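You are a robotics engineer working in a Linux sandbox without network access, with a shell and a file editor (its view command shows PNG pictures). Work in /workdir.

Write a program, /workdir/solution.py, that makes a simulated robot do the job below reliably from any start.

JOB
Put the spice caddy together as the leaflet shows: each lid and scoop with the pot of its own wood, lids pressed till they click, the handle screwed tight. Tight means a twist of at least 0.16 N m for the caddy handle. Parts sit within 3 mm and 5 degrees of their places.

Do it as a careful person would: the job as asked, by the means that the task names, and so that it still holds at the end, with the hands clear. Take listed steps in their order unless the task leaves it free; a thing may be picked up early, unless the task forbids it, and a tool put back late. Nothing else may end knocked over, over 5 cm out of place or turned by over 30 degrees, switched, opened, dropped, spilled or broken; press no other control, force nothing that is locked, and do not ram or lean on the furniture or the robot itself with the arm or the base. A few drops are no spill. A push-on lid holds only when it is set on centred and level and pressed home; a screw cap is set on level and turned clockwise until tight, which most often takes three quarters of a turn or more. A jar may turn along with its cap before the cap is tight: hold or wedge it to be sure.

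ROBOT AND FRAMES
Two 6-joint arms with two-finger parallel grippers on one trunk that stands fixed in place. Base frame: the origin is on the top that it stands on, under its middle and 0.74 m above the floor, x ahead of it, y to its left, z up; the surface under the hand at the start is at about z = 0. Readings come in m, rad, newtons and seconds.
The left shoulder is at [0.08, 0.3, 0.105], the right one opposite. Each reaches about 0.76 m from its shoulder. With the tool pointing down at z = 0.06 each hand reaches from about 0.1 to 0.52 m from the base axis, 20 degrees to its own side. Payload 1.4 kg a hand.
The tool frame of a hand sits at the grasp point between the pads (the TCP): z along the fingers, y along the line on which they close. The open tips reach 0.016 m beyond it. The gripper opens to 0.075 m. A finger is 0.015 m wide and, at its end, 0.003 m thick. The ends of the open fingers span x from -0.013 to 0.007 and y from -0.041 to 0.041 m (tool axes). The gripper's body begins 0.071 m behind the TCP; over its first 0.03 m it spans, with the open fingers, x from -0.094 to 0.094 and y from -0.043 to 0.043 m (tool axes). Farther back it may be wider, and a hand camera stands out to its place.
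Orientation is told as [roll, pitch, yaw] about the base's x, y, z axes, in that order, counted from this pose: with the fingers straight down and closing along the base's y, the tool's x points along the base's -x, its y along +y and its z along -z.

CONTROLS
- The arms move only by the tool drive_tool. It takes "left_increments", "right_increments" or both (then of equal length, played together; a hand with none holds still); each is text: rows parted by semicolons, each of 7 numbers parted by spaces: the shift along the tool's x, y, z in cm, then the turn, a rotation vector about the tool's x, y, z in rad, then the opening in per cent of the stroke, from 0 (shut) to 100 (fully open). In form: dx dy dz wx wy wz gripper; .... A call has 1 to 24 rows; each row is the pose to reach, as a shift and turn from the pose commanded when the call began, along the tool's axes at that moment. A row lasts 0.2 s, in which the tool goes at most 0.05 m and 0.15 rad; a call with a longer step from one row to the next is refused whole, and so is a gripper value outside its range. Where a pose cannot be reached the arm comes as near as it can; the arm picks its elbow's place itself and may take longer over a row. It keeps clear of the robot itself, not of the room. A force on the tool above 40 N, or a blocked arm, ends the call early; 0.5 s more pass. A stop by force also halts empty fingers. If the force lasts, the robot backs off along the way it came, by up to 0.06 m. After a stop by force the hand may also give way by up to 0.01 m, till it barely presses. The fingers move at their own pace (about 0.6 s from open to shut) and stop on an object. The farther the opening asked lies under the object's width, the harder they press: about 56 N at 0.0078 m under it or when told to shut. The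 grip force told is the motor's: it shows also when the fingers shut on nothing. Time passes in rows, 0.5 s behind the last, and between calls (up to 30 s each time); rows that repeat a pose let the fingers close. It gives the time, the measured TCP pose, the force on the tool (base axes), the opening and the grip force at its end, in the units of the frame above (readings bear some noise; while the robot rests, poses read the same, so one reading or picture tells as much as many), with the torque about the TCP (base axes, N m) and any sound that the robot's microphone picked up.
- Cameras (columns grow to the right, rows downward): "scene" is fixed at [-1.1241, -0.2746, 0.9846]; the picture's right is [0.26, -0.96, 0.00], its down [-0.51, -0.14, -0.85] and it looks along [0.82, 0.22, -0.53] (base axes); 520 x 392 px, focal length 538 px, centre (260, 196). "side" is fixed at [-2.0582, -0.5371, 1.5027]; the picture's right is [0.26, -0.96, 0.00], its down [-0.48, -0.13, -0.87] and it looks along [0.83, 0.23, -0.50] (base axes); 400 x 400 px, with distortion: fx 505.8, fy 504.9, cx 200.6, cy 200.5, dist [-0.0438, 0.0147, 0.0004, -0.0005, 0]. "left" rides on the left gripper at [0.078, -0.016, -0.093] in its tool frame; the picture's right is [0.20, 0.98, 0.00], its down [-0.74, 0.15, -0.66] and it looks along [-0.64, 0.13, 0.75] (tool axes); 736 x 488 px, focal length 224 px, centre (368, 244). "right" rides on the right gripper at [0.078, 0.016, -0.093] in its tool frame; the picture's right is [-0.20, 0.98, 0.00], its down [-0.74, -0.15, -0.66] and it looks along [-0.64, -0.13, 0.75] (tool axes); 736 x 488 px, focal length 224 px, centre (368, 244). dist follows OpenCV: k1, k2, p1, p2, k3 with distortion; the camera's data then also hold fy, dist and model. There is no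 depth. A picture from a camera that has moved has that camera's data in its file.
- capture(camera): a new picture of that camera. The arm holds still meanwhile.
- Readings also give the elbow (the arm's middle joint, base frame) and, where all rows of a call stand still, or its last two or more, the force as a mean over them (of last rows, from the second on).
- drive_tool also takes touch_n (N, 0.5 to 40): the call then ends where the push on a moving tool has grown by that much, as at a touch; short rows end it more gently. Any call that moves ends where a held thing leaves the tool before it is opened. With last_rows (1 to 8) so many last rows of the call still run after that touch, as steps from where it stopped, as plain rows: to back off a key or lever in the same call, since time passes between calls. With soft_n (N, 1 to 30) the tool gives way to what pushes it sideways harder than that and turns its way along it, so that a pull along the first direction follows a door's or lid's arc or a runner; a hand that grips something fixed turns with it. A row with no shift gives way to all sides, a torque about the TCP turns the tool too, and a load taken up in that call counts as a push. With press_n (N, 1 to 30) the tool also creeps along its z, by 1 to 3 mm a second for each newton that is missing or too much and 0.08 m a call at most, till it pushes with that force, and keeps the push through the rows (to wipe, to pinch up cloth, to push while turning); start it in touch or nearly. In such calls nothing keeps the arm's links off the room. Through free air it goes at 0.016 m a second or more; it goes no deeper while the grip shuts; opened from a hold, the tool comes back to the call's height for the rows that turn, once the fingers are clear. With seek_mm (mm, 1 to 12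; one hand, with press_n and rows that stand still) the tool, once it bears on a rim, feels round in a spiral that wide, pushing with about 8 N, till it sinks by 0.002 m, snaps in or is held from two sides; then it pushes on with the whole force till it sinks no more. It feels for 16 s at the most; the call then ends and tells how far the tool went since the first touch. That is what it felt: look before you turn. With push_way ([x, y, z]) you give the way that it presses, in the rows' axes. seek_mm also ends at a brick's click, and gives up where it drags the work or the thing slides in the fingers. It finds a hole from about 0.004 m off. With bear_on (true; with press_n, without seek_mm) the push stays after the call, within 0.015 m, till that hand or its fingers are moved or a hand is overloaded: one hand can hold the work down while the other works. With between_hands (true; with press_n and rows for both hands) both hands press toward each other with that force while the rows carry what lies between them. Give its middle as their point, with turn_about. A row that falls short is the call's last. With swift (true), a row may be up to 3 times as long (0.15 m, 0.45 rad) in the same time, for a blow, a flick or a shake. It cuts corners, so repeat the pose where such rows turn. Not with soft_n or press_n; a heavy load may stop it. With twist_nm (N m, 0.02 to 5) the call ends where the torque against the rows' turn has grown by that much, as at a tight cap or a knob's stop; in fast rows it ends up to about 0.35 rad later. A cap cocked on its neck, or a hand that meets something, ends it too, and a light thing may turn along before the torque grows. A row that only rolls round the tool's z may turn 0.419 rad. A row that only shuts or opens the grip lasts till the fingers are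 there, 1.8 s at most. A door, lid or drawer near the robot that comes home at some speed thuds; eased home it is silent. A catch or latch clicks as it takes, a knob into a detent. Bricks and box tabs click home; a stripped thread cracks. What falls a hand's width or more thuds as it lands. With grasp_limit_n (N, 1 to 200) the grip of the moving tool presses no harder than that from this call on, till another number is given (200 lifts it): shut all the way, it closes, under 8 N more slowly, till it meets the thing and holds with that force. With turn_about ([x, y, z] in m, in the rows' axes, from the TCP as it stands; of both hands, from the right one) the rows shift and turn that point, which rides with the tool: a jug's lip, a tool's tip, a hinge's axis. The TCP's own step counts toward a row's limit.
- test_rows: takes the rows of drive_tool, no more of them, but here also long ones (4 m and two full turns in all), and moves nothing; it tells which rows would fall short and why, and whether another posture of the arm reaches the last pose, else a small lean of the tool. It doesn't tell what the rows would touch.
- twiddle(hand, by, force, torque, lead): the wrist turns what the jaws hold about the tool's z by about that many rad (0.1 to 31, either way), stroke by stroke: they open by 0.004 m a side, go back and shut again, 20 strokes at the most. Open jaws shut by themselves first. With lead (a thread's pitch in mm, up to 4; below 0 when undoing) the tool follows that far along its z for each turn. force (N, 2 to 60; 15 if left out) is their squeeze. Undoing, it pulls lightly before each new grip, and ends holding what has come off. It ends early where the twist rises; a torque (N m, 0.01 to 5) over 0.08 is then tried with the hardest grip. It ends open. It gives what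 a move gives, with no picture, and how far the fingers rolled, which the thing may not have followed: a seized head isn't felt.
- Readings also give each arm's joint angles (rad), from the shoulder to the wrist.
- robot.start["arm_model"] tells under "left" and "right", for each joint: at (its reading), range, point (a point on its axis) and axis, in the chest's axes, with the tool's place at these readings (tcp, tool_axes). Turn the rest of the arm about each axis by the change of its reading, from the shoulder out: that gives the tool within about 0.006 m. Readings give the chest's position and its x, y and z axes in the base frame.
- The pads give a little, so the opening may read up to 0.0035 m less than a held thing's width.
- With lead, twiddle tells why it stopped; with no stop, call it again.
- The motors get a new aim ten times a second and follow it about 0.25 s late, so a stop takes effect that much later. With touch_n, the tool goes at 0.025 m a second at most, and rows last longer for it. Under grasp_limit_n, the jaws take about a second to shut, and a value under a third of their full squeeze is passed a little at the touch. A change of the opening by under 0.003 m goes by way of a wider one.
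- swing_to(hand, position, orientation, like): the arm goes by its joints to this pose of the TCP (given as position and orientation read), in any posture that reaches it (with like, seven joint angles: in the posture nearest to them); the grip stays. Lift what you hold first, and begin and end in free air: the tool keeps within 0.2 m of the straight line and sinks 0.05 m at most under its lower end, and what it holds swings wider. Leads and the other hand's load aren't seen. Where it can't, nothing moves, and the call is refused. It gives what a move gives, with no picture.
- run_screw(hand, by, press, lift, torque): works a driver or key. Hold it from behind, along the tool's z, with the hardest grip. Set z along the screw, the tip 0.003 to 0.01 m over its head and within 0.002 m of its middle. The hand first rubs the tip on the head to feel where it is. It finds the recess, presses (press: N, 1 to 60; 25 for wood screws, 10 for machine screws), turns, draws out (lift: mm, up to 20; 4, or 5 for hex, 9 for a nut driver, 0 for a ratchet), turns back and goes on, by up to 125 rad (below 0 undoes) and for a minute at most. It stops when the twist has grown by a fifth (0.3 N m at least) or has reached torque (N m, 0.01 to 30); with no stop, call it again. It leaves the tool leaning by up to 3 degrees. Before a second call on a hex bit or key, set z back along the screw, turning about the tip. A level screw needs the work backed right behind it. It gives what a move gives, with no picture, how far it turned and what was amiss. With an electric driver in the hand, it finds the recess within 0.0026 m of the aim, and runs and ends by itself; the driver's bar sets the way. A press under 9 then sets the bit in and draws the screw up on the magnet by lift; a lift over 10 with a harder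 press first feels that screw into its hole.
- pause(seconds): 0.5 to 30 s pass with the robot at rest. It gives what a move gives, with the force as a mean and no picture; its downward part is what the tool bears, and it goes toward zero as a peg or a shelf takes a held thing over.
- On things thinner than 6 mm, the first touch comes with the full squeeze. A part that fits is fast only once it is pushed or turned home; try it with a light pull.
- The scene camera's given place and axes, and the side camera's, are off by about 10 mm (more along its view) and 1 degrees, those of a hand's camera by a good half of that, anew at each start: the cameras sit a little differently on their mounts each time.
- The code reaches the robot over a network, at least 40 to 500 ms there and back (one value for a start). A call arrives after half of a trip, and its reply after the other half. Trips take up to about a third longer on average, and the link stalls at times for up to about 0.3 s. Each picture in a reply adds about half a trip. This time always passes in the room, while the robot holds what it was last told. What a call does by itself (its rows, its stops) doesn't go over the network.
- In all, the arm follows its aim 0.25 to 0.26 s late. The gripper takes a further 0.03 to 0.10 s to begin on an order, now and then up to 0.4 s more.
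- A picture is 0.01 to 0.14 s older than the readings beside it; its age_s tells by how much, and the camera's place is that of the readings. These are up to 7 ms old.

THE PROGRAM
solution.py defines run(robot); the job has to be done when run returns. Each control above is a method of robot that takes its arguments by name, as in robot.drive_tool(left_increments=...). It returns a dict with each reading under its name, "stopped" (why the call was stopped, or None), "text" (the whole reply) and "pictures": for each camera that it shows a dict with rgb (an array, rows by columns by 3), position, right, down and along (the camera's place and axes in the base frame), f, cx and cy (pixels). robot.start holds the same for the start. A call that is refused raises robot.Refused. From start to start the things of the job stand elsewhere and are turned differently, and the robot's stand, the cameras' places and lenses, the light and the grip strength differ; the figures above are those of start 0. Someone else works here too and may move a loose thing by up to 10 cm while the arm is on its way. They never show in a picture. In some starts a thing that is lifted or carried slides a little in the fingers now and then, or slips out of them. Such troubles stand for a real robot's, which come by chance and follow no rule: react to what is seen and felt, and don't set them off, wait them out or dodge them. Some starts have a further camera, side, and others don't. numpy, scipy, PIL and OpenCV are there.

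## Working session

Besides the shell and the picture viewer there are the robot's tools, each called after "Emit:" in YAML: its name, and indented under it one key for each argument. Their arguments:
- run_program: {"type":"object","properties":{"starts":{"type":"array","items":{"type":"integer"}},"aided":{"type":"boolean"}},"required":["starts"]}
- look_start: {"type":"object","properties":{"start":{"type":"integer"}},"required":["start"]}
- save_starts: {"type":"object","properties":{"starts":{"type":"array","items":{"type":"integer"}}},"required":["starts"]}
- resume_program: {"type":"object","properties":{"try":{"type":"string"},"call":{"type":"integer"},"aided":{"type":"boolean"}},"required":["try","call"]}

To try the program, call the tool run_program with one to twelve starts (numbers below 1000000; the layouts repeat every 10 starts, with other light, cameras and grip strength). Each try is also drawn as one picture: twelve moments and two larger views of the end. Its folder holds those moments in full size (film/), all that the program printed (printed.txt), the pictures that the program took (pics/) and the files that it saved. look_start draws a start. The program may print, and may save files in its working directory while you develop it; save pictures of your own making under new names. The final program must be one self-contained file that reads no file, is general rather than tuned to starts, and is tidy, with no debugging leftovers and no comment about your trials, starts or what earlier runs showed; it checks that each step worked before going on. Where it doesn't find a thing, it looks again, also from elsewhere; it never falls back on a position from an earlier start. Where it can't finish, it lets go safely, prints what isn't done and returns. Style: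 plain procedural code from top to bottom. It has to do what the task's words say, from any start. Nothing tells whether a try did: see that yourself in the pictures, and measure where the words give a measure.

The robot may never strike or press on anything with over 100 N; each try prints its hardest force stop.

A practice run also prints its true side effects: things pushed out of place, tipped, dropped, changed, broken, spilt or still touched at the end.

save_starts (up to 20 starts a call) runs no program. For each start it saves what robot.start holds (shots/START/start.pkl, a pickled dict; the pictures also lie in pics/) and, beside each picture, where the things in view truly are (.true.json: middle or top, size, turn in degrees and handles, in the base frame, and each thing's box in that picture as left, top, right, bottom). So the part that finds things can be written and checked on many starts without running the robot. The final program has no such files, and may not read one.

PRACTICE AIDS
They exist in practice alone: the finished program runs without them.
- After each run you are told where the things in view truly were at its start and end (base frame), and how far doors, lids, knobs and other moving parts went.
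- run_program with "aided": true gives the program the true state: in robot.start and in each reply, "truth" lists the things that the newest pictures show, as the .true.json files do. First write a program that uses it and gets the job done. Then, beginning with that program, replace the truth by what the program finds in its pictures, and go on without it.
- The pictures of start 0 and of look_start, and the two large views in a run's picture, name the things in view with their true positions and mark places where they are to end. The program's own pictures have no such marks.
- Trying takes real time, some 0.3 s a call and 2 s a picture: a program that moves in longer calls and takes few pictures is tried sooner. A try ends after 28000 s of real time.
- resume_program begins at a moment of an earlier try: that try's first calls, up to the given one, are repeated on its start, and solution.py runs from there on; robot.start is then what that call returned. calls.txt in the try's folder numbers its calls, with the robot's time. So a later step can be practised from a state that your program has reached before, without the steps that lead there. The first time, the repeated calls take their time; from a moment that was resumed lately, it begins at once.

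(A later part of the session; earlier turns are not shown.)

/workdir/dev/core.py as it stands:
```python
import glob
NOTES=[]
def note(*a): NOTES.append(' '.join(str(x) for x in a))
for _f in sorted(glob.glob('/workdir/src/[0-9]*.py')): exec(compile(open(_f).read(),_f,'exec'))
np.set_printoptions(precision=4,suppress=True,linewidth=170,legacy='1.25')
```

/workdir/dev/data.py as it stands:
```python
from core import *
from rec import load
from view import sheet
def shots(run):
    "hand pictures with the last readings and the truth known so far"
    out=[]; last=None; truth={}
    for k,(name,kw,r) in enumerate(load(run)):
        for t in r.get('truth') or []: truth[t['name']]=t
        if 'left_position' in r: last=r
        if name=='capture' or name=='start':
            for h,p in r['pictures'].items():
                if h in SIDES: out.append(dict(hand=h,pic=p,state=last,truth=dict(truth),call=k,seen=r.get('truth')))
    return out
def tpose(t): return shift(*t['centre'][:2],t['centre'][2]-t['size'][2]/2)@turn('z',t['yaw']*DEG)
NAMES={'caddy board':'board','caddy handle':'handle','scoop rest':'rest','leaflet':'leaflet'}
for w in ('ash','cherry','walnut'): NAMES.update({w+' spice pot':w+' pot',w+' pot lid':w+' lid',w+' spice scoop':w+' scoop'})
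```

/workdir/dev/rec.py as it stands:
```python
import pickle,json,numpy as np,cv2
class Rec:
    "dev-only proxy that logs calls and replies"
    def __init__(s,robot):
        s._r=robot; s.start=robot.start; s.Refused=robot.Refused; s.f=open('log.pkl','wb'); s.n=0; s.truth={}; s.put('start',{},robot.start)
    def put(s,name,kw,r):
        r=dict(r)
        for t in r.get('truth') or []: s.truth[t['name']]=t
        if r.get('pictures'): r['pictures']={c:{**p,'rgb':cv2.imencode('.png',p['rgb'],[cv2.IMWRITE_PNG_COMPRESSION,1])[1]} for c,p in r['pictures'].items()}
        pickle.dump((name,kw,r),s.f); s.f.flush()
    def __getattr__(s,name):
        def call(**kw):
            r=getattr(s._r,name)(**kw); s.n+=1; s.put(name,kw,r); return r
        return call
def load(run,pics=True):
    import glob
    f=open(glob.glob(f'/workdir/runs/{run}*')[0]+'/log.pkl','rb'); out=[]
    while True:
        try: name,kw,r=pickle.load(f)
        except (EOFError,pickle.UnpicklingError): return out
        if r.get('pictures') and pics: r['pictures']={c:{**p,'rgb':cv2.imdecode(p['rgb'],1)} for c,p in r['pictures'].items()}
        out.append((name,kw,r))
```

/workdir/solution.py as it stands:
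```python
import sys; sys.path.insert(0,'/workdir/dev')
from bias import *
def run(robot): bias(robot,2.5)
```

```bash
cd /workdir && python - <<'E'
import glob,re,numpy as np
for f in sorted(glob.glob('runs/02[468]*/notes.txt')+glob.glob('runs/03[2-5]*/notes.txt')):
    T=[(int(m[1]),float(m[2])) for l in open(f) if (m:=re.match(r'\d+ turned (\d+) (\S+)',l))]
    if T: print(f[5:17],round(np.median([t for _,t in T]),2),round(np.std([t for _,t in T[:-6]]),2),round(max(t for _,t in T[:-6]),2),T[-6:])
E
```

```text
024_start70/ 0.08 0.02 0.12 [(1412, 0.05), (1431, 0.18), (1443, 0.3), (1448, 0.33), (1452, 0.32), (1456, 0.77)]
024_start71/ 0.07 0.02 0.12 [(1369, 0.11), (1385, 0.05), (1405, 0.07), (1423, 0.09), (1440, 0.27), (1447, 0.34)]
024_start72/ 0.07 0.02 0.13 [(1396, 0.08), (1414, 0.08), (1431, 0.08), (1449, 0.28), (1455, 0.32), (1459, 0.36)]
024_start73/ 0.07 0.03 0.12 [(1356, 0.08), (1373, 0.11), (1389, 0.08), (1407, 0.07), (1425, 0.16), (1439, 0.34)]
024_start74/ 0.07 0.02 0.12 [(1408, 0.07), (1426, 0.11), (1439, 0.26), (1447, 0.31), (1451, 0.33), (1455, 0.36)]
024_start75/ 0.08 0.02 0.14 [(1409, 0.08), (1420, 0.07), (1438, 0.24), (1447, 0.32), (1451, 0.35), (1454, 0.61)]
024_start76/ 0.06 0.02 0.13 [(1378, 0.06), (1397, 0.07), (1414, 0.06), (1433, 0.19), (1444, 0.28), (1449, 0.34)]
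024_start77/ 0.06 0.02 0.1 [(1380, 0.05), (1399, 0.05), (1418, 0.07), (1436, 0.22), (1445, 0.3), (1449, 0.34)]
024_start78/ 0.08 0.02 0.12 [(1402, 0.05), (1421, 0.1), (1428, 0.25), (1436, 0.27), (1444, 0.32), (1448, 0.62)]
024_start79/ 0.08 0.02 0.13 [(1415, 0.08), (1433, 0.22), (1440, 0.32), (1444, 0.3), (1449, 0.25), (1458, 0.95)]
028_start101 0.07 0.02 0.12 [(1373, 0.08), (1391, 0.06), (1410, 0.09), (1427, 0.14), (1437, 0.18), (1449, 0.35)]
028_start102 0.07 0.02 0.11 [(1380, 0.09), (1396, 0.06), (1415, 0.03), (1435, 0.13), (1439, 0.21), (1449, 0.36)]
028_start103 0.08 0.02 0.13 [(1376, 0.08), (1394, 0.08), (1413, 0.08), (1431, 0.17), (1444, 0.28), (1451, 0.62)]
028_start107 0.06 0.02 0.11 [(1380, 0.04), (1399, 0.06), (1418, 0.09), (1434, 0.29), (1439, 0.3), (1444, 0.34)]
032_start130 0.08 0.02 0.12 [(1421, 0.09), (1429, 0.17), (1442, 0.25), (1451, 0.31), (1456, 0.29), (1462, 0.94)]
032_start131 0.07 0.02 0.12 [(1366, 0.1), (1383, 0.08), (1401, 0.08), (1418, 0.09), (1436, 0.26), (1443, 0.34)]
032_start132 0.08 0.02 0.12 [(1396, 0.1), (1413, 0.04), (1433, 0.1), (1450, 0.26), (1458, 0.33), (1462, 0.38)]
032_start133 0.09 0.02 0.12 [(1393, 0.12), (1409, 0.08), (1428, 0.15), (1443, 0.25), (1452, 0.35), (1456, 0.67)]
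032_start134 0.07 0.02 0.1 [(1368, 0.08), (1385, 0.05), (1404, 0.08), (1422, 0.07), (1440, 0.33), (1443, 0.34)]
032_start135 0.09 0.02 0.14 [(1417, 0.09), (1420, 0.07), (1439, 0.2), (1452, 0.29), (1458, 0.34), (1462, 0.77)]
032_start136 0.07 0.02 0.12 [(1399, 0.09), (1416, 0.09), (1433, 0.16), (1440, 0.27), (1447, 0.3), (1452, 0.35)]
032_start137 0.06 0.02 0.11 [(1371, 0.06), (1389, 0.02), (1409, 0.05), (1428, 0.15), (1442, 0.31), (1446, 0.34)]
032_start138 0.07 0.02 0.13 [(1372, 0.11), (1388, 0.08), (1405, 0.08), (1423, 0.18), (1430, 0.21), (1440, 0.35)]
032_start139 0.07 0.03 0.13 [(1366, 0.05), (1386, 0.07), (1404, 0.05), (1424, 0.12), (1439, 0.26), (1446, 0.36)]
033_start141 0.08 0.02 0.15 [(1360, 0.03), (1380, 0.08), (1398, 0.08), (1417, 0.14), (1432, 0.29), (1438, 0.36)]
033_start144 0.07 0.02 0.11 [(1367, 0.04), (1387, 0.06), (1406, 0.03), (1426, 0.14), (1441, 0.33), (1444, 0.35)]
033_start146 0.07 0.02 0.12 [(1400, 0.08), (1418, 0.07), (1436, 0.2), (1447, 0.28), (1454, 0.32), (1458, 0.52)]
034_start142 0.06 0.02 0.11 [(1378, 0.07), (1396, 0.06), (1414, 0.09), (1431, 0.1), (1447, 0.24), (1455, 0.35)]
034_start145 0.07 0.02 0.12 [(1400, 0.05), (1420, 0.1), (1437, 0.17), (1449, 0.3), (1454, 0.3), (1459, 0.66)]
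034_start147 0.06 0.02 0.13 [(1387, 0.09), (1404, 0.1), (1420, 0.2), (1430, 0.26), (1437, 0.27), (1443, 0.74)]
034_start149 0.08 0.02 0.11 [(1382, 0.06), (1401, 0.06), (1420, 0.08), (1438, 0.2), (1449, 0.29), (1455, 0.37)]
035_start140 0.08 0.03 0.14 [(1376, 0.05), (1396, 0.07), (1414, 0.08), (1432, 0.18), (1444, 0.3), (1449, 0.34)]
035_start143 0.08 0.03 0.14 [(1394, 0.09), (1412, 0.08), (1431, 0.23), (1440, 0.27), (1448, 0.32), (18, 0.72)]
035_start148 0.08 0.03 0.14 [(1388, 0.09), (1406, 0.05), (1426, 0.11), (1429, 0.25), (1438, 0.3), (1444, 0.36)]
035_start151 0.07 0.02 0.11 [(1386, 0.06), (1404, 0.08), (1422, 0.06), (1441, 0.25), (1449, 0.33), (1453, 0.34)]
```

```bash
cd /workdir; ls src dev; cat src/90_job.py
```

```text
dev:
__pycache__
a.txt
acc.py
b.txt
bench.py
bias.py
board0.pkl
build.py
bundle.py
cal0.py
cal1.pkl
cal1.py
cal2.py
cal3.py
check.py
col0.py
core.py
data.py
devrun.py
drops.py
dropt.py
e.py
ed.py
ep.py
fb.pkl.gz
fb.py
fb1.pkl
fb1.py
fb2.py
fb3.out
fb3.py
fing0.py
fing1.py
fit0.py
flip.py
fr0.py
fr1.py
fr2.py
grips.py
job20.pkl
job21.pkl
job22.pkl
job23.pkl
job24.pkl
job25.pkl
job26.pkl
job27.pkl
job28.pkl
job29.pkl
kin0.py
lay2.py
layouts.py
lib.py
map.py
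mb.py
meas0.py
mkbench.py
mkfb.py
mkjobs.py
mont.py
moved.py
n.sh
obs20.pkl
obs21.pkl
obs22.pkl
obs23.pkl
obs24.pkl
obs25.pkl
obs26.pkl
obs27.pkl
obs28.pkl
obs29.pkl
ov.py
p.out
pics.py
pl.py
plan0.py
probe.py
prof.py
rec.py
rel.py
replay.py
safe1.py
safe2.py
safe3.py
sb.py
sb1.py
sb2.py
shape2.py
shape3.py
shape4.py
shapefit.py
show.py
src_bak1
src_bak2
src_bak3
src_bak4
surv.py
surv2.py
sv.py
t1.py
t2.py
t3.py
t4.py
t5.py
t6.py
t7.py
t8.py
t9.py
view.py
wrap.sh

src:
00_head.txt
10_frames.py
20_shapes.py
25_things.py
30_arm.py
40_fit.py
50_belief.py
60_find.py
70_move.py
75_look.py
80_grasp.py
90_job.py
95_run.py


# ---------------------------------------------------------------- picking up and putting down

# How far a part is let into its place, or over it.
ENTRY = {"handle": 14 * MM, "pot": 8 * MM, "lid": 6.5 * MM, "scoop": 12 * MM}
HELD_DOUBT = np.diag(np.square([3 * MM, 0.7 * MM, 3 * MM, 2 * DEG, 6 * DEG, 2 * DEG]))


def look_at(job, name, view):
    """Finds a thing that may have been moved in a picture, and learns from all that it shows; gives what it has seen."""
    signs = sorted([name] + (job.fitted if name == "board" else []), key=lambda sign: -showing(job, view, sign))
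    for across in (1.5 * MM, 10 * MM):
        loosen(job, name, on_table(across, across / 0.12))
        for sign in signs[:3]:
            if sight(job, view, sign):
                return [sign] + check_things(job, view, sign)
    give_up_on(job, name)
    raise Setback(f"the {name} is not where it was")


def held_pose(job, hand):
    return true_tool(job, hand) @ job.held[hand]["pose"]


def lose_held(job, hand):
    """Notes that the part has left the fingers about here."""
    pose = shift(*held_pose(job, hand)[:2, 3])
    job.lost[job.held.pop(hand)["name"]] = pose


def lift(job, hand, tool):
    """Raises the tool to a pose, unless it turns out to drag the caddy along."""
    start, line = job.joints[hand], straight(job, hand, tool, 8 * MM)
    follow(job, hand, line[:3])
    note("lift", job.reply[hand + "_mean force"])
    if job.reply[hand + "_mean force"][2] < -5.5:
        follow(job, hand, [line[0], start], touching=True)
        set_fingers(job, hand, job.reply[hand + "_opening"] + (PLACE_SPARE if hand in job.held else -3 * MM))
        if hand in job.held:
            lose_held(job, hand)
        raise Setback(f"the {hand} hand is caught")
    if len(line) > 3:
        follow(job, hand, line[3:])


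def open_fingers(job, hand, opening):
    """Opens the fingers; where something is in their way, a little higher up."""
    for _ in range(4):
        relax(job, hand)
        set_fingers(job, hand, opening)
        if job.reply[hand + "_opening"] > job.openings[hand] - 2.5 * MM:
            return
        set_fingers(job, hand, job.reply[hand + "_opening"] - 1 * MM)
        follow(job, hand, straight(job, hand, raised(true_tool(job, hand), 3 * MM)))
    raise Setback(f"the {hand} fingers do not open")


def close_fingers(job, hand, name, width):
    set_fingers(job, hand, 0)
    note("gripped", name, job.reply[hand + "_opening"], width, job.reply[hand + "_finger_force"])
    if not -5 * MM < job.reply[hand + "_opening"] - width < 4 * MM:
        open_fingers(job, hand, width + PICK_SPARE)
        raise Setback(f"the fingers did not close on the {name} as they should")


def grip(job, hand, name, grasp, spot):
    """Closes the fingers on a part that is bound for a spot on the table, or else for its place."""
    park(job, other_hand(hand))
    tool = stances(job, hand, name, job.poses[name], [grasp], True)[0][0]
    hold = inv(job.poses[name]) @ tool
    job.openings[hand] = min(STROKE, grasp["width"] + PICK_SPARE)
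    travel(job, hand, joints_to_reach(job, hand, drawn_up(tool, HOVER)))
    for rises in ((30, 18), (8, 0)):
        look_at(job, "board" if name in job.fitted else name, take_view(job, hand))
        for rise in rises:
            nudge(job, hand, drawn_up(job.poses[name] @ hold, rise * MM), PAD)
    for tolerance in (2, 2, 4, 4):
        if norm((true_tool(job, hand) - job.poses[name] @ hold)[:3, 3]) > tolerance * MM:
            nudge(job, hand, job.poses[name] @ hold, PAD)
    if norm((true_tool(job, hand) - job.poses[name] @ hold)[:3, 3]) > 7 * MM:
        raise Setback(f"the {hand} hand does not get round the {name}")
    note("at grasp", to_vector(inv(job.poses[name] @ hold) @ true_tool(job, hand)) / [MM, MM, MM, DEG, DEG, DEG])
    close_fingers(job, hand, name, grasp["width"])
    lie = lie_of(name, job.poses[name])
    pose = inv(true_tool(job, hand)) @ job.poses.pop(name)
    job.lost.pop(name, None)
    job.held[hand] = {"name": name, "pose": shift(y=-apply(pose @ hold, PAD)[1]) @ pose, "lie": lie, "spot": spot,
                      "setbacks": 0, "seated": name in job.fitted}
    job.fitted = [part for part in job.fitted if part != name]


def measure_held(job, view, afresh=False):
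    """Finds how the part lies in the fingers. It is taken to lie as before unless the picture clearly says otherwise."""
    hand = view["hand"]
    held = job.held[hand]
    form, guess, others = SHAPES[held["name"]], inv(job.mounts[hand]) @ held["pose"], in_the_way(job, view, held["name"])
    lever = adjoint(inv(held["pose"]) @ shift(*PAD))
    spread = lever @ HELD_DOUBT @ lever.T
    seen = fit(view, form, guess, spread / 100, others, (2, 2))
    note("   held tight", round(seen["support"], 2), round(seen["count"]), to_vector(inv(guess) @ seen["pose"]) / [MM, MM, MM, DEG, DEG, DEG])
    if afresh or seen["support"] < 0.8:
        moved = fit_widely(view, form, guess, spread, others)
        note("   held wide", round(moved["support"], 2), round(moved["count"]), to_vector(inv(guess) @ moved["pose"]) / [MM, MM, MM, DEG, DEG, DEG])
        if moved["support"] > seen["support"] + (0 if afresh else 0.2):
            seen = moved
    if seen["support"] < 0.5:
        raise Setback(f"the {held['name']} is not to be seen in the fingers")
    held["pose"] = job.mounts[hand] @ seen["pose"]


def ease_to(job, hand, pose):
    """Eases the held part toward a pose."""
    held = job.held[hand]["pose"]
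    nudge(job, hand, pose @ inv(held), held[:3, 3])


def stance_with_load(job, hand, pose):
    """The best pose of the tool for having the held part at a pose, and what speaks against it."""
    held = job.held[hand]
    grasp = {"pose": inv(held["pose"]), "width": job.reply[hand + "_opening"]}
    return [result[0] for result in stances(job, hand, held["name"], pose, [grasp], False)]


def carry(job, hand, pose, rise):
    """Carries the held part to above a pose; gives that pose, turned as it suits the arm if the part is round."""
    held = job.held[hand]
    tool, cost = stance_with_load(job, hand, pose)
    if not np.isfinite(cost):
        held["setbacks"] += 2
        raise Setback(f"the {held['name']} cannot be put down as it is held")
    travel(job, hand, joints_to_reach(job, hand, raised(tool, rise)))
    return tool @ held["pose"]


def place_of(job, name):
    """The pose in which a part belongs: a lid on its pot, anything else on the board."""
    if SHAPES[name]["kind"] != "lid":
        return job.poses["board"] @ PLACES[name]
    pot = name.replace("lid", "pot")
    return shift(*(job.poses[pot] @ inv(PLACES[pot]) @ PLACES[name])[:3, 3])


def line_up(job, hand, name):
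    """Brings the held part to just above its place; gives its pose in that place."""
    entry = ENTRY[SHAPES[name]["kind"]]
    spin = inv(place_of(job, name)) @ carry(job, hand, place_of(job, name), entry + 25 * MM)
    for rises in ((18, 12), (7, 3), (10, 6, 3), (10, 6, 3)):
        view = take_view(job, hand)
        look_at(job, "board", view)
        measure_held(job, view)
        seat = place_of(job, name) @ spin
        for rise in rises:
            ease_to(job, hand, raised(seat, entry + rise * MM))
        miss = to_vector(inv(seat) @ held_pose(job, hand))
        note("line up", miss / [MM, MM, MM, DEG, DEG, DEG])
        if rises[-1] == 3 and norm(miss[:2]) < 1.2 * MM:
            break
    return seat


def lower(job, hand, seat, depth):
    """Lowers the held part onto its seat, aiming a little deeper; gives how far above the seat it has come to rest."""
    follow(job, hand, straight(job, hand, raised(seat, -depth) @ inv(job.held[hand]["pose"]), 4 * MM), touching=True)
    note("lowered", to_vector(inv(seat) @ held_pose(job, hand)) / [MM, MM, MM, DEG, DEG, DEG])
    return (held_pose(job, hand) - seat)[2, 3]


def let_go(job, hand, pose, on=None):
    """Stops pressing, opens the fingers a little, and rises clear of the part without brushing it."""
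    tool = true_tool(job, hand)
    way = UP - tool[2, 1] * tool[:3, 1]
    open_fingers(job, hand, job.reply[hand + "_opening"] + PLACE_SPARE)
    name = job.held.pop(hand)["name"]
    believe(job, name, pose, doubt(1.5 * MM, 1.5 * MM, 2 * DEG, 3 * DEG), on)
    job.fitted += [name] if on else []
    job.tried.clear()
    lift(job, hand, shift(*HOVER * way) @ tool)


def handy_spot(job, hand):
    """A free spot nearby where the held part can be put down as it is held, as nearly upright as can be."""
    name, lie = job.held[hand]["name"], job.held[hand]["lie"]
    spots = free_spots(job, name, held_pose(job, hand)[:3, 3], [lie, *RIGHTING[SHAPES[name]["kind"]].get(lie, [])])
    if not spots:
        raise Setback("there is no free spot on the table")
    return min(spots, key=lambda spot: stance_with_load(job, hand, spot)[1] + 4 * tilt_of(spot))


def put_aside(job, hand, spot):
    """Puts the held part on the table. One that is let go at a tilt falls over, and has to be found again."""
    name, seat = job.held[hand]["name"], carry(job, hand, spot, 25 * MM)
    view = take_view(job, hand)
    with suppress(Setback):
        measure_held(job, view)
    check_things(job, view)
    if lower(job, hand, seat, 4 * MM) > 12 * MM:
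        job.bare[norm(CELLS - spot[:2, 3], axis=-1) < 0.05] = False
        job.held[hand]["spot"] = handy_spot(job, hand)
        raise Setback("something is in the way on the table")
    job.detours.append(name)
    let_go(job, hand, shift(*(held_pose(job, hand) - seat)[:2, 3]) @ spot)
    if tilt_of(spot) > 5 * DEG:
        forget(job, name)
```

```bash
cd /workdir; cat src/95_run.py
```

```text
# ---------------------------------------------------------------- putting the caddy together

TIGHT = 0.27      # N m beyond the twist that the loose handle takes
THREAD = 1.25 * MM
MOST_SETBACKS = 14


def press_lid(job, hand, seat):
    """Presses the lid straight down, ever harder, until it clicks."""
    point = job.held[hand]["pose"][:3, 3]
    for force in (6, 10, 14, 18, 23, 28):
        follow(job, hand, [bearing_down(job, hand, job.joints[hand], point, force)], 3, True)
        note("press", force, job.reply[hand + "_mean force"], job.heard[-1])
        if "snap" in " ".join(job.heard):
            return
    raise Setback("the lid did not click")


def stroke_range(job, hand, seat, hold):
    """The angles about the stud between which the arm can carry its hold on the handle."""
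    angles = np.arange(-12, 13) * 10 * DEG
    blocked = ~np.isfinite(stance_costs(job, hand, "handle", seat @ turn("z", angles) @ hold, 32 * MM, False))
    return (max([-2.2, *angles[blocked & (angles < 0)]]) + 10 * DEG, min([2.2, *angles[blocked & (angles > 0)]]) - 10 * DEG)


def screw_handle(job, hand, seat):
    """Turns the handle down its stud, stroke by stroke, until it is tight."""
    hold = inv(job.held[hand]["pose"])
    height = (inv(seat) @ held_pose(job, hand))[2, 3]
    last, first = stroke_range(job, hand, seat, hold)
    note("strokes", last / DEG, first / DEG, height / MM)
    if first - last < 20 * DEG:
        raise Setback("there is no room to turn the handle")
    angle, turned, tightened, twists, gain = 0.0, 0.0, 0.0, [0.05], 0.0
    job.held[hand]["seated"] = True

    def way(start, end):
        angles = np.linspace(start, end, 2 + int(abs(end - start) / 0.12))[1:]
        sunk = min(THREAD * turned / 2 / np.pi, max(height, 0))
        return joints_to_reach(job, hand, raised(seat, height - sunk) @ turn("z", angles) @ hold)

    while gain < TIGHT:
        if turned > 7 * 2 * np.pi or tightened > 35 * DEG:
            raise Setback("the handle does not get tight")
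        if angle < last + 2 * DEG:
            open_fingers(job, hand, 46 * MM)
            follow(job, hand, way(angle, first))
            close_fingers(job, hand, "handle", 32 * MM)
            angle = first
        step = min(np.clip(TIGHT + 0.05 - gain, 3 * DEG, 20 * DEG), angle - last)
        force = 4 if gain < 0.08 else 10
        follow(job, hand, [bearing_down(job, hand, joints, PAD, force) for joints in way(angle, angle - step)], 0, True)
        angle, turned = angle - step, turned + step
        twists.append(job.reply[hand + "_torque"][2])
        gain = twists[-1] - np.median(twists)
        tightened += step * (gain > 0.15)
        note("turned", round(turned / DEG), twists[-1], (inv(seat) @ held_pose(job, hand))[:3, 3] / MM)


FASTENINGS = {"handle": screw_handle, "lid": press_lid}


def misplacement(job, name):
    """How far a part is from its place, as a share of what is allowed."""
    miss = inv(job.poses["board"] @ PLACES[name]) @ job.poses[name]
    angle = tilt_of(miss) if SHAPES[name]["round"] else norm(to_vector(miss)[3:])
    note("placed", name, to_vector(miss) / [MM, MM, MM, DEG, DEG, DEG])
    return max(norm(miss[:3, 3]) / (3 * MM), angle / (5 * DEG))


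def check_fitted(job, name, seen):
    """Checks that a part sits in its place; while what has been seen leaves that in doubt, looks at it from elsewhere.

    A loose part that is only just within bounds is put in anew, once.
    """
    for distance in (0.2, 0.17, 0.24):
        if name not in seen or misplacement(job, name) > 0.75:
            loosen(job, name, doubt(1.5 * MM, 1.5 * MM, 2 * DEG, 3 * DEG))
            seen += look_at(job, "board", look_down_on(job, job.poses[name][:3, 3], distance))
    if name in seen and misplacement(job, name) <= (1 if name in job.fast + job.refitted else 0.85):
        job.unsure.discard(name)
    elif name in job.fast:  # pulling on it would take the caddy or the pot along
        job.unsure.add(name)
    else:
        job.fitted.remove(name)
        job.refitted.append(name)
        raise Setback(f"the {name} does not sit in its place")


def put_in(job, hand, name):
    """Lowers the held part into its place, and all round that as long as it lands on a rim; gives its pose there."""
    kind = SHAPES[name]["kind"]
    seat = line_up(job, hand, name)
    job.heard.clear()
    for aside in [np.zeros(3), *circle(1.8, 0, count=6)[[0, 3, 1, 4, 2, 5]]]:
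        aim = shift(*aside) @ seat
        if aside.any():
            ease_to(job, hand, raised(aim, ENTRY[kind] + 3 * MM))
        gap = lower(job, hand, aim, {"handle": -2, "lid": 0}.get(kind, 3) * MM)
        if gap < {"handle": 9, "pot": 4.5, "lid": 5, "scoop": 6}[kind] * MM:
            return aim
    raise Setback(f"the {name} did not go into its place")


def fit_part(job, hand, name):
    """Puts the held part into its place, makes it fast, and checks it."""
    held = job.held[hand]
    if held["seated"]:
        seat = raised(held_pose(job, hand), (place_of(job, name) - held_pose(job, hand))[2, 3])
    else:
        seat = put_in(job, hand, name)
    if SHAPES[name]["kind"] in FASTENINGS:
        FASTENINGS[SHAPES[name]["kind"]](job, hand, seat)
        job.fast.append(name)
    held["seated"] = True
    let_go(job, hand, place_of(job, name), "board")
    check_fitted(job, name, look_at(job, "board", take_view(job, hand)))


def undone(job):
    """The parts that are not yet in their places and fast, in the leaflet's order."""
    return [name for name in PLACES if name not in (job.fast if SHAPES[name]["kind"] in FASTENINGS else job.fitted)]


def advance(job, name):
    """Brings a part into its place, or to where it can be taken there from."""
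    for needed in ["board"] + [name] * (not job.held):
        if needed not in job.poses:
            search(job, needed)
    if not job.held:
        hand, grasp, spot = plan_move(job, name, place_of(job, name))
        grip(job, hand, name, grasp, spot)
        if not job.held[hand]["seated"]:
            lift(job, hand, drawn_up(true_tool(job, hand), HOVER))
            measure_held(job, take_view(job, hand), True)
    [(hand, held)] = job.held.items()
    if held["name"] != name or held["setbacks"] > 3:
        put_aside(job, hand, handy_spot(job, hand))
    elif held["spot"] is not None:
        put_aside(job, hand, held["spot"])
    else:
        fit_part(job, hand, name)


def check_caddy(job):
    """Looks the whole caddy over once more. The pots are hidden by their lids, which are fast on them."""
    if "board" not in job.poses:
        search(job, "board")
    for name in job.fitted:
        loosen(job, name, doubt(0.7 * MM, 0.7 * MM, 1 * DEG, 2 * DEG))
    seen = look_at(job, "board", look_down_on(job, job.poses["board"][:3, 3], 0.27))
    for name in PLACES:
        if SHAPES[name]["kind"] != "pot":
            check_fitted(job, name, seen)


def recover(job):
    """After a setback: notes a part that has left the fingers, leaves one that is seated, and lifts the hands clear."""
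    for hand, held in list(job.held.items()):
        held["setbacks"] += 1
        relax(job, hand)
        if held["seated"]:
            let_go(job, hand, place_of(job, held["name"]), "board")
        elif job.reply[hand + "_opening"] < 4 * MM:
            lose_held(job, hand)
    for hand in SIDES:
        height = 0.16 if "board" in job.poses else 0.2
        tools = raised(true_tool(job, hand), np.arange(0.01, height - true_tool(job, hand)[2, 3], 0.01))
        tools = tools[np.cumprod(leeway(joints_to_reach(job, hand, tools)) > 0.03) > 0]
        if len(tools):
            lift(job, hand, tools[-1])


def assemble(job):
    """Fits part after part and checks the whole; a step that has too many setbacks ends the work."""
    setbacks, upset = [], False
    while True:
        step = (undone(job) + ["whole caddy"])[0]
        if setbacks.count(step) + job.detours.count(step) > MOST_SETBACKS:
            raise Setback(f"too much has gone wrong with the {step}")
        note("STEP", step)
        try:
            if upset:
                recover(job)
            elif undone(job):
                advance(job, step)
            else:
                return check_caddy(job)
            upset = False
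        except Setback as setback:
            print(f"Trying again: {setback}.")
            note("SETBACK", setback)
            setbacks.append(step)
            upset = True


def set_down_here(job, hand):
    """Lowers the held part until it rests on whatever is under it, and lets go."""
    drop = held_pose(job, hand)[2, 3]
    drive(job, hand, straight(job, hand, raised(true_tool(job, hand), -drop), 5 * MM), True, touch_n=10)
    let_go(job, hand, held_pose(job, hand))


def finish(job):
    """Puts down whatever is still held, and draws both hands clear."""
    for attempt in range(4):
        try:
            if attempt or job.held:
                recover(job)
            for hand in list(job.held):
                if attempt < 2:
                    put_aside(job, hand, handy_spot(job, hand))
                else:
                    set_down_here(job, hand)
            for hand in SIDES:
                park(job, hand)
            return
        except Setback as setback:
            print(f"While finishing, {setback}.")


def run(robot):
    job = new_job(robot)
    try:
        take_stock(job, get_ready(job), PLACES)
        assemble(job)
    except Setback as setback:
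        print(f"Giving up: {setback}.")
    finish(job)
    if undone(job):
        print(f"Not done: {', '.join(undone(job))}.")
    if job.unsure:
        print(f"Made fast, but not seen to sit right: {', '.join(sorted(job.unsure))}.")
    if not undone(job) and not job.unsure:
        print("The caddy is put together.")
```

```bash
cd /workdir; ls; ls runs 2>/dev/null | tail -20; cat dev/wrap.sh; cat dev/ed.py; cat dev/check.py
```

```text
dev
pics
runs
shots
solution.py
src
start0
032_start131
032_start132
032_start133
032_start134
032_start135
032_start136
032_start137
032_start138
032_start139
033_start141
033_start144
033_start146
034_start142
034_start145
034_start147
034_start149
035_start140
035_start143
035_start148
035_start151
#!/bin/bash
# wrap.sh [most] [run call] : make solution.py the dev wrapper
ck=None; [ -n "$2" ] && ck="('$2',$3)"
printf "import sys; sys.path.insert(0,'/workdir/dev')\nfrom devrun import whole\ndef run(robot): whole(robot,${1:-8},$ck)\n" > /workdir/solution.py
def sub(f,a,b):
    f='/workdir/src/'+[x for x in __import__('os').listdir('/workdir/src') if x.startswith(str(f))][0]
    s=open(f).read(); assert a in s,(f,a); open(f,'w').write(s.replace(a,b))
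def cut(f,a,b,new=''):
    f='/workdir/src/'+[x for x in __import__('os').listdir('/workdir/src') if x.startswith(str(f))][0]
    s=open(f).read(); i=s.index(a); j=s.index(b,i) if b else len(s); open(f,'w').write(s[:i]+new+s[j:])
"python check.py run : true misplacements at the end of aided runs, and what moved when"
from data import *
import sys,os
Z={'handle':.076,'pot':.0365,'lid':.0713,'scoop':.0243}
for d in sorted(glob.glob(f'/workdir/runs/{sys.argv[1]}*')):
    T={}
    for n,kw,r in load(os.path.basename(d),False):
        for t in r.get('truth') or []:
            if t['name'] in NAMES: T[NAMES[t['name']]]=t
    out=[]
    if 'board' in T:
      B=tpose(T['board'])
      for n,P in PLACES.items():
        if n not in T: out.append(n+' unseen'); continue
        t=T[n]; e=np.r_[(np.array(t['centre'])-(B@P)[:3,3])[:2],t['centre'][2]-Z[SHAPES[n]['kind']]]*1000; a=(t['yaw']-T['board']['yaw']+180)%360-180 if 'scoop' in n else 0
        if norm(e)>2.2 or abs(a)>3 or t['tilt']>2: out.append(f'{n} {e.round()} yaw {a} tilt {t["tilt"]}')
    N=open(d+'/notes.txt').read().splitlines()
    print(os.path.basename(d),out or 'OK',N[-1][:60],'|','; '.join(x.replace('SETBACK ','')[:70] for x in N if 'SETBACK' in x))
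```

```bash
cd /workdir; for d in runs/03[2-5]*; do echo -n "$(basename $d): "; grep turned $d/notes.txt | tail -14 | awk '{printf "%s:%s ", $(NF>3?3:2), $(NF>3?4:3)}'; echo; done; grep turned runs/035_start143/notes.txt | tail -25
```

```text
032_start130: 1275:0.07 1294:0.06 1313:0.12 1329:0.1 1347:0.09 1364:0.09 1382:0.03 1402:0.08 1421:0.09 1429:0.17 1442:0.25 1451:0.31 1456:0.29 1462:0.94 
032_start131: 1225:0.08 1243:0.07 1261:0.05 1281:0.1 1297:0.06 1316:0.09 1333:0.07 1348:0.08 1366:0.1 1383:0.08 1401:0.08 1418:0.09 1436:0.26 1443:0.34 
032_start132: 1256:0.11 1272:0.07 1291:0.06 1311:0.11 1327:0.07 1346:0.07 1360:0.08 1378:0.07 1396:0.1 1413:0.04 1433:0.1 1450:0.26 1458:0.33 1462:0.38 
032_start133: 1254:0.12 1271:0.07 1290:0.05 1310:0.03 1320:0.08 1338:0.1 1356:0.11 1373:0.05 1393:0.12 1409:0.08 1428:0.15 1443:0.25 1452:0.35 1456:0.67 
032_start134: 1225:0.05 1244:0.06 1263:0.07 1280:0.07 1298:0.08 1316:0.05 1334:0.03 1350:0.07 1368:0.08 1385:0.05 1404:0.08 1422:0.07 1440:0.33 1443:0.34 
032_start135: 1270:0.04 1290:0.07 1309:0.1 1326:0.07 1345:0.11 1362:0.09 1381:0.11 1398:0.07 1417:0.09 1420:0.07 1439:0.2 1452:0.29 1458:0.34 1462:0.77 
032_start136: 1265:0.06 1270:0.07 1288:0.08 1306:0.07 1324:0.05 1344:0.08 1362:0.04 1382:0.09 1399:0.09 1416:0.09 1433:0.16 1440:0.27 1447:0.3 1452:0.35 
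032_start137: 1222:0.06 1241:0.04 1260:0.06 1278:0.07 1296:0.06 1314:0.07 1332:0.05 1351:0.03 1371:0.06 1389:0.02 1409:0.05 1428:0.15 1442:0.31 1446:0.34 
032_start138: 1242:0.09 1259:0.13 1274:0.11 1280:0.05 1299:0.08 1317:0.06 1336:0.06 1355:0.1 1372:0.11 1388:0.08 1405:0.08 1423:0.18 1430:0.21 1440:0.35 
032_start139: 1227:0.07 1245:0.03 1265:0.06 1284:0.11 1300:0.13 1315:0.04 1335:0.07 1349:0.09 1366:0.05 1386:0.07 1404:0.05 1424:0.12 1439:0.26 1446:0.36 
033_start141: 1220:0.06 1239:0.08 1258:0.07 1277:0.07 1296:0.08 1314:0.07 1333:0.08 1351:0.07 1360:0.03 1380:0.08 1398:0.08 1417:0.14 1432:0.29 1438:0.36 
033_start144: 1239:0.07 1257:0.07 1276:0.05 1278:0.1 1295:0.09 1312:0.07 1330:0.07 1349:0.06 1367:0.04 1387:0.06 1406:0.03 1426:0.14 1441:0.33 1444:0.35 
033_start146: 1257:0.05 1267:0.05 1287:0.08 1305:0.06 1323:0.05 1343:0.06 1362:0.06 1381:0.05 1400:0.08 1418:0.07 1436:0.2 1447:0.28 1454:0.32 1458:0.52 
034_start142: 1234:0.08 1251:0.06 1269:0.06 1288:0.07 1305:0.03 1325:0.07 1343:0.06 1360:0.06 1378:0.07 1396:0.06 1414:0.09 1431:0.1 1447:0.24 1455:0.35 
034_start145: 1264:0.1 1280:0.09 1297:0.09 1315:0.06 1330:0.09 1347:0.08 1365:0.08 1383:0.08 1400:0.05 1420:0.1 1437:0.17 1449:0.3 1454:0.3 1459:0.66 
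034_start147: 1243:0.06 1261:0.03 1281:0.1 1297:0.09 1314:0.07 1331:0.06 1349:0.06 1367:0.02 1387:0.09 1404:0.1 1420:0.2 1430:0.26 1437:0.27 1443:0.74 
034_start149: 1232:0.06 1252:0.09 1268:0.05 1288:0.1 1306:0.06 1325:0.04 1345:0.07 1364:0.07 1382:0.06 1401:0.06 1420:0.08 1438:0.2 1449:0.29 1455:0.37 
035_start140: 1229:0.07 1248:0.09 1265:0.12 1282:0.06 1300:0.05 1320:0.03 1340:0.07 1358:0.07 1376:0.05 1396:0.07 1414:0.08 1432:0.18 1444:0.3 1449:0.34 
035_start143: 1254:0.1 1271:0.08 1289:0.06 1309:0.01 1320:0.07 1339:0.07 1358:0.07 1377:0.09 1394:0.09 1412:0.08 1431:0.23 1440:0.27 1448:0.32 18:0.72 
035_start148: 1255:0.08 1274:0.07 1279:0.08 1298:0.06 1317:0.08 1336:0.09 1353:0.09 1371:0.1 1388:0.09 1406:0.05 1426:0.11 1429:0.25 1438:0.3 1444:0.36 
035_start151: 1244:0.03 1264:0.07 1283:0.07 1301:0.07 1319:0.08 1337:0.02 1350:0.1 1367:0.06 1386:0.06 1404:0.08 1422:0.06 1441:0.25 1449:0.33 1453:0.34 
174 turned 1059 0.11 [0.6 0.7 1.5]
175 turned 1076 0.09 [0.4 1.4 1. ]
176 turned 1093 0.08 [1.1 1.7 1.2]
177 turned 1112 0.08 [0.9 1.1 1.1]
178 turned 1130 0.06 [1.3 0.9 1. ]
179 turned 1149 0.1 [1.2 0.4 0.9]
180 turned 1167 0.09 [0.6 0.7 1.1]
181 turned 1180 0.03 [0.6 0.6 1. ]
186 turned 1200 0.07 [0.7 1.3 1.6]
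187 turned 1219 0.09 [1.  2.5 1.4]
188 turned 1237 0.1 [1.7 2.  1.4]
189 turned 1254 0.1 [1.9 1.8 1.3]
190 turned 1271 0.08 [2.5 1.1 1.1]
191 turned 1289 0.06 [2.  0.7 1.1]
192 turned 1309 0.01 [ 1.7 -0.9  1.3]
193 turned 1320 0.07 [1.1 0.2 1.1]
198 turned 1339 0.07 [0.1 1.2 0. ]
199 turned 1358 0.07 [ 0.8  0.9 -0.2]
200 turned 1377 0.09 [ 0.7  1.1 -0.5]
201 turned 1394 0.09 [ 0.5  1.1 -0.5]
202 turned 1412 0.08 [ 1.3  0.9 -0.5]
203 turned 1431 0.23 [ 1.1  0.2 -0.6]
204 turned 1440 0.27 [-1.7  1.5 -1.7]
205 turned 1448 0.32 [-1.8  1.2 -1.7]
219 turned 18 0.72 [-3.4  0.6 -0.1]
```

```bash
cd /workdir; ls runs/035_start143; cat runs/035_start143/printed.txt | head -30; sed -n 195,225p runs/035_start143/calls.txt | cut -c1-260; cat dev/data.py | head -60
```

```text
calls.txt
ck10.pkl.gz
ck12.pkl.gz
ck14.pkl.gz
ck16.pkl.gz
ck18.pkl.gz
ck20.pkl.gz
ck205.pkl.gz
ck210.pkl.gz
ck212.pkl.gz
ck215.pkl.gz
ck22.pkl.gz
ck224.pkl.gz
ck226.pkl.gz
ck229.pkl.gz
ck236.pkl.gz
ck238.pkl.gz
ck24.pkl.gz
ck241.pkl.gz
ck258.pkl.gz
ck261.pkl.gz
ck263.pkl.gz
ck266.pkl.gz
ck27.pkl.gz
ck281.pkl.gz
ck284.pkl.gz
ck286.pkl.gz
ck289.pkl.gz
ck30.pkl.gz
ck304.pkl.gz
ck307.pkl.gz
ck309.pkl.gz
ck312.pkl.gz
ck327.pkl.gz
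ck330.pkl.gz
ck332.pkl.gz
ck337.pkl.gz
ck339.pkl.gz
ck342.pkl.gz
ck348.pkl.gz
ck350.pkl.gz
ck353.pkl.gz
ck36.pkl.gz
ck368.pkl.gz
ck371.pkl.gz
ck373.pkl.gz
ck376.pkl.gz
ck38.pkl.gz
ck391.pkl.gz
ck394.pkl.gz
ck396.pkl.gz
ck399.pkl.gz
ck41.pkl.gz
ck414.pkl.gz
ck417.pkl.gz
ck419.pkl.gz
ck422.pkl.gz
ck442.pkl.gz
ck58.pkl.gz
ck6.pkl.gz
ck60.pkl.gz
ck62.pkl.gz
ck65.pkl.gz
ck68.pkl.gz
ck72.pkl.gz
ck8.pkl.gz
film
film.png
log.pkl
n0.txt
notes.txt
pics
printed.txt
solution.py
Trying again: the handle did not go into its place.
Trying again: the handle does not get tight.
Trying again: the ash pot did not go into its place.
Trying again: the ash pot did not go into its place.
Trying again: the ash pot did not go into its place.
Trying again: the ash pot did not go into its place.
Trying again: the ash pot did not go into its place.
Trying again: the ash pot did not go into its place.
Trying again: the ash pot did not go into its place.
Trying again: the ash pot did not go into its place.
Giving up: too much has gone wrong with the ash pot.
Not done: ash pot, cherry pot, walnut pot, ash lid, cherry lid, walnut lid, ash scoop, cherry scoop, walnut scoop.
195 316.8 s drive_tool
196 322.0 s drive_tool
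197 323.4 s drive_tool
198 324.6 s drive_tool
199 325.8 s drive_tool
200 327.1 s drive_tool
201 328.2 s drive_tool
202 329.4 s drive_tool
203 330.6 s drive_tool
204 331.6 s drive_tool
205 332.5 s drive_tool
206 333.7 s drive_tool
207 334.7 s drive_tool
208 335.6 s drive_tool
209 337.2 s drive_tool
210 338.8 s drive_tool
211 341.9 s drive_tool
212 341.9 s capture
213 344.8 s drive_tool
214 347.0 s drive_tool
215 347.1 s capture
216 349.2 s drive_tool
217 351.0 s drive_tool
218 352.0 s drive_tool
219 353.1 s drive_tool
220 354.1 s drive_tool
221 355.4 s drive_tool
222 357.0 s drive_tool
223 358.6 s drive_tool
224 358.7 s capture
225 362.9 s drive_tool
from core import *
from rec import load
from view import sheet
def shots(run):
    "hand pictures with the last readings and the truth known so far"
    out=[]; last=None; truth={}
    for k,(name,kw,r) in enumerate(load(run)):
        for t in r.get('truth') or []: truth[t['name']]=t
        if 'left_position' in r: last=r
        if name=='capture' or name=='start':
            for h,p in r['pictures'].items():
                if h in SIDES: out.append(dict(hand=h,pic=p,state=last,truth=dict(truth),call=k,seen=r.get('truth')))
    return out
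def tpose(t): return shift(*t['centre'][:2],t['centre'][2]-t['size'][2]/2)@turn('z',t['yaw']*DEG)
NAMES={'caddy board':'board','caddy handle':'handle','scoop rest':'rest','leaflet':'leaflet'}
for w in ('ash','cherry','walnut'): NAMES.update({w+' spice pot':w+' pot',w+' pot lid':w+' lid',w+' spice scoop':w+' scoop'})
```

```bash
cd /workdir; grep -n "def new_job" -A22 src/*.py; grep -n "def sight" -A40 src/*.py | head -120; grep -n "def give_up_on" -A16 src/*.py
```

```text
src/50_belief.py:27:def new_job(robot):
src/50_belief.py-28-    job = SimpleNamespace(robot=robot, reply=robot.start, doubt=np.zeros((6 * len(STATES),) * 2),
src/50_belief.py-29-                          offsets={}, mounts={}, table_colour={}, openings={}, joints={}, leads={}, attended={},
src/50_belief.py-30-                          poses={}, lost={}, held={}, fitted=[], fast=[], refitted=[], unsure=set(), heard=[], detours=[], tried=[],
src/50_belief.py-31-                          misses=[], viewpoints=[], rounds=0, random=np.random.default_rng(0))
src/50_belief.py-32-    for hand in SIDES:
src/50_belief.py-33-        job.offsets[hand], job.mounts[hand] = np.zeros(6), nominal_mount(hand)
src/50_belief.py-34-        job.openings[hand], job.leads[hand] = STROKE, np.zeros(6)
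src/50_belief.py-35-        job.joints[hand] = job.attended[hand] = joints_for(hand, read_pose(robot.start, hand))
src/50_belief.py-36-        job.doubt[STATES[hand], STATES[hand]] = OFFSET_DOUBT
src/50_belief.py-37-        believe(job, hand + " base", shift(*arm_base(hand)) @ BASE_ERROR, BASE_DOUBT)
src/50_belief.py-38-        believe(job, hand + " slack", np.eye(4), SLACK_DOUBT)
src/50_belief.py-39-    return job
src/50_belief.py-40-
src/50_belief.py-41-
src/50_belief.py-42-def own_axes(name, pose):
src/50_belief.py-43-    """Takes a small move into a thing's own axes. How a round part is turned about its axis neither shows nor matters."""
src/50_belief.py-44-    return adjoint(pose) * np.c_[[1, 1, 1, 1, 1, not (name in SHAPES and SHAPES[name]["round"])]]
src/50_belief.py-45-
src/50_belief.py-46-
src/50_belief.py-47-def believe(job, name, pose, spread, on=None):
src/50_belief.py-48-    """Starts afresh with a thing at a pose, perhaps on another thing; its spread is given in level axes."""
src/50_belief.py-49-    turned, state = own_axes(name, inv(pose) @ shift(*pose[:3, 3])), STATES[name]
src/50_belief.py:155:def sight(job, view, name, least=0.7):
src/50_belief.py-156-    """Looks for a thing where it is expected and learns from it. None means that it is out of view."""
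src/50_belief.py-157-    if showing(job, view, name) < 20:
src/50_belief.py-158-        return None
src/50_belief.py-159-    pose, slopes = expect(job, view, name)
src/50_belief.py-160-    others = in_the_way(job, view, name)
src/50_belief.py-161-    seen = fit_widely(view, SHAPES[name], pose, slopes @ job.doubt @ slopes.T + SHAPE_DOUBT, others)
src/50_belief.py-162-    found = bool(seen["support"] >= least and seen["strain"] < 5)
src/50_belief.py-163-    note("   see", name, round(seen["support"], 2), round(seen["count"]), round(seen.get("strain", 0), 1), to_vector(inv(pose) @ seen["pose"]) / [MM, MM, MM, DEG, DEG, DEG])
src/50_belief.py-164-    if found:
src/50_belief.py-165-        learn(job, view, name, seen)
src/50_belief.py-166-    return found
src/50_belief.py-167-
src/50_belief.py-168-
src/50_belief.py-169-def make_view(job, hand, picture):
src/50_belief.py-170-    camera = shift(*picture["position"])
src/50_belief.py-171-    camera[:3, :3] = np.array([picture["right"], picture["down"], picture["along"]]).T
src/50_belief.py-172-    return {"hand": hand, "rgb": picture["rgb"].astype(np.float32), "f": picture["f"],
src/50_belief.py-173-            "centre": np.array([picture["cx"], picture["cy"]]) - 0.5,
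src/50_belief.py-174-            "joints": joints_for(hand, to_pose(to_vector(camera)) @ inv(nominal_mount(hand))),
src/50_belief.py-175-            "fingers": fingers_shape(min(job.reply[hand + "_opening"], STROKE))}
src/50_belief.py-176-
src/50_belief.py-177-
src/50_belief.py-178-def attend(job, view):
src/50_belief.py-179-    """Turns to a picture: the more the arm's posture differs from the last one, the less its slack is known."""
src/50_belief.py-180-    hand = view["hand"]
src/50_belief.py-181-    name, change = hand + " slack", (view["joints"] - job.attended[hand]) * [0.4, 1, 1, 0.5, 0.7, 0.4]
src/50_belief.py-182-    kept, state = np.exp(-change @ change / 2), STATES[name]
src/50_belief.py-183-    job.poses[name], job.attended[hand] = to_pose(kept * to_vector(job.poses[name])), view["joints"]
src/50_belief.py-184-    job.doubt[state, :] *= kept
src/50_belief.py-185-    job.doubt[:, state] *= kept
src/50_belief.py-186-    job.doubt[state, state] += (1 - kept ** 2) * SLACK_DOUBT + SLACK_JITTER
src/50_belief.py-187-
src/50_belief.py-188-
src/50_belief.py-189-def measure_mount(job, hand, views):
src/50_belief.py-190-    """Finds where the camera sits on the hand from the fingers in its pictures; tells whether they bear it out."""
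src/50_belief.py-191-    guess = inv(nominal_mount(hand))
src/50_belief.py-192-    spread = adjoint(inv(guess)) @ doubt(4 * MM, 9 * MM, 0.35 * DEG, 0.35 * DEG) @ adjoint(inv(guess)).T
src/50_belief.py-193-    rough = max((fit_widely(view, view["fingers"], shift(z=depth * MM) @ guess, spread)
src/50_belief.py-194-                 for view in views for depth in (-20, 0, 20)), key=lambda seen: seen["count"] * seen["support"])
src/50_belief.py-195-    fits = sorted((fit(view, view["fingers"], guess, spread, (), (3, 2, 2), rough["pose"]) for view in views),
src/50_belief.py:68:def give_up_on(job, name):
src/50_belief.py-69-    """Forgets a thing that has not turned out to be as it was thought; the same find will count for less."""
src/50_belief.py-70-    job.misses.append((name, job.poses[name][:3, 3]))
src/50_belief.py-71-    job.tried.clear()
src/50_belief.py-72-    forget(job, name)
src/50_belief.py-73-
src/50_belief.py-74-
src/50_belief.py-75-def loosen(job, name, spread):
src/50_belief.py-76-    """Allows for a thing having moved. The parts fitted to the board move with it."""
src/50_belief.py-77-    slopes = np.zeros((len(job.doubt), 6))
src/50_belief.py-78-    for moved in [name] + (job.fitted if name == "board" else []):
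src/50_belief.py-79-        slopes[STATES[moved]] = own_axes(moved, inv(job.poses[moved]) @ shift(*job.poses[name][:3, 3]))
src/50_belief.py-80-    job.doubt = job.doubt + slopes @ spread @ slopes.T
src/50_belief.py-81-
src/50_belief.py-82-
src/50_belief.py-83-def true_tool(job, hand, joints=None):
src/50_belief.py-84-    """Where the tool truly is at these joint readings, or now."""
```

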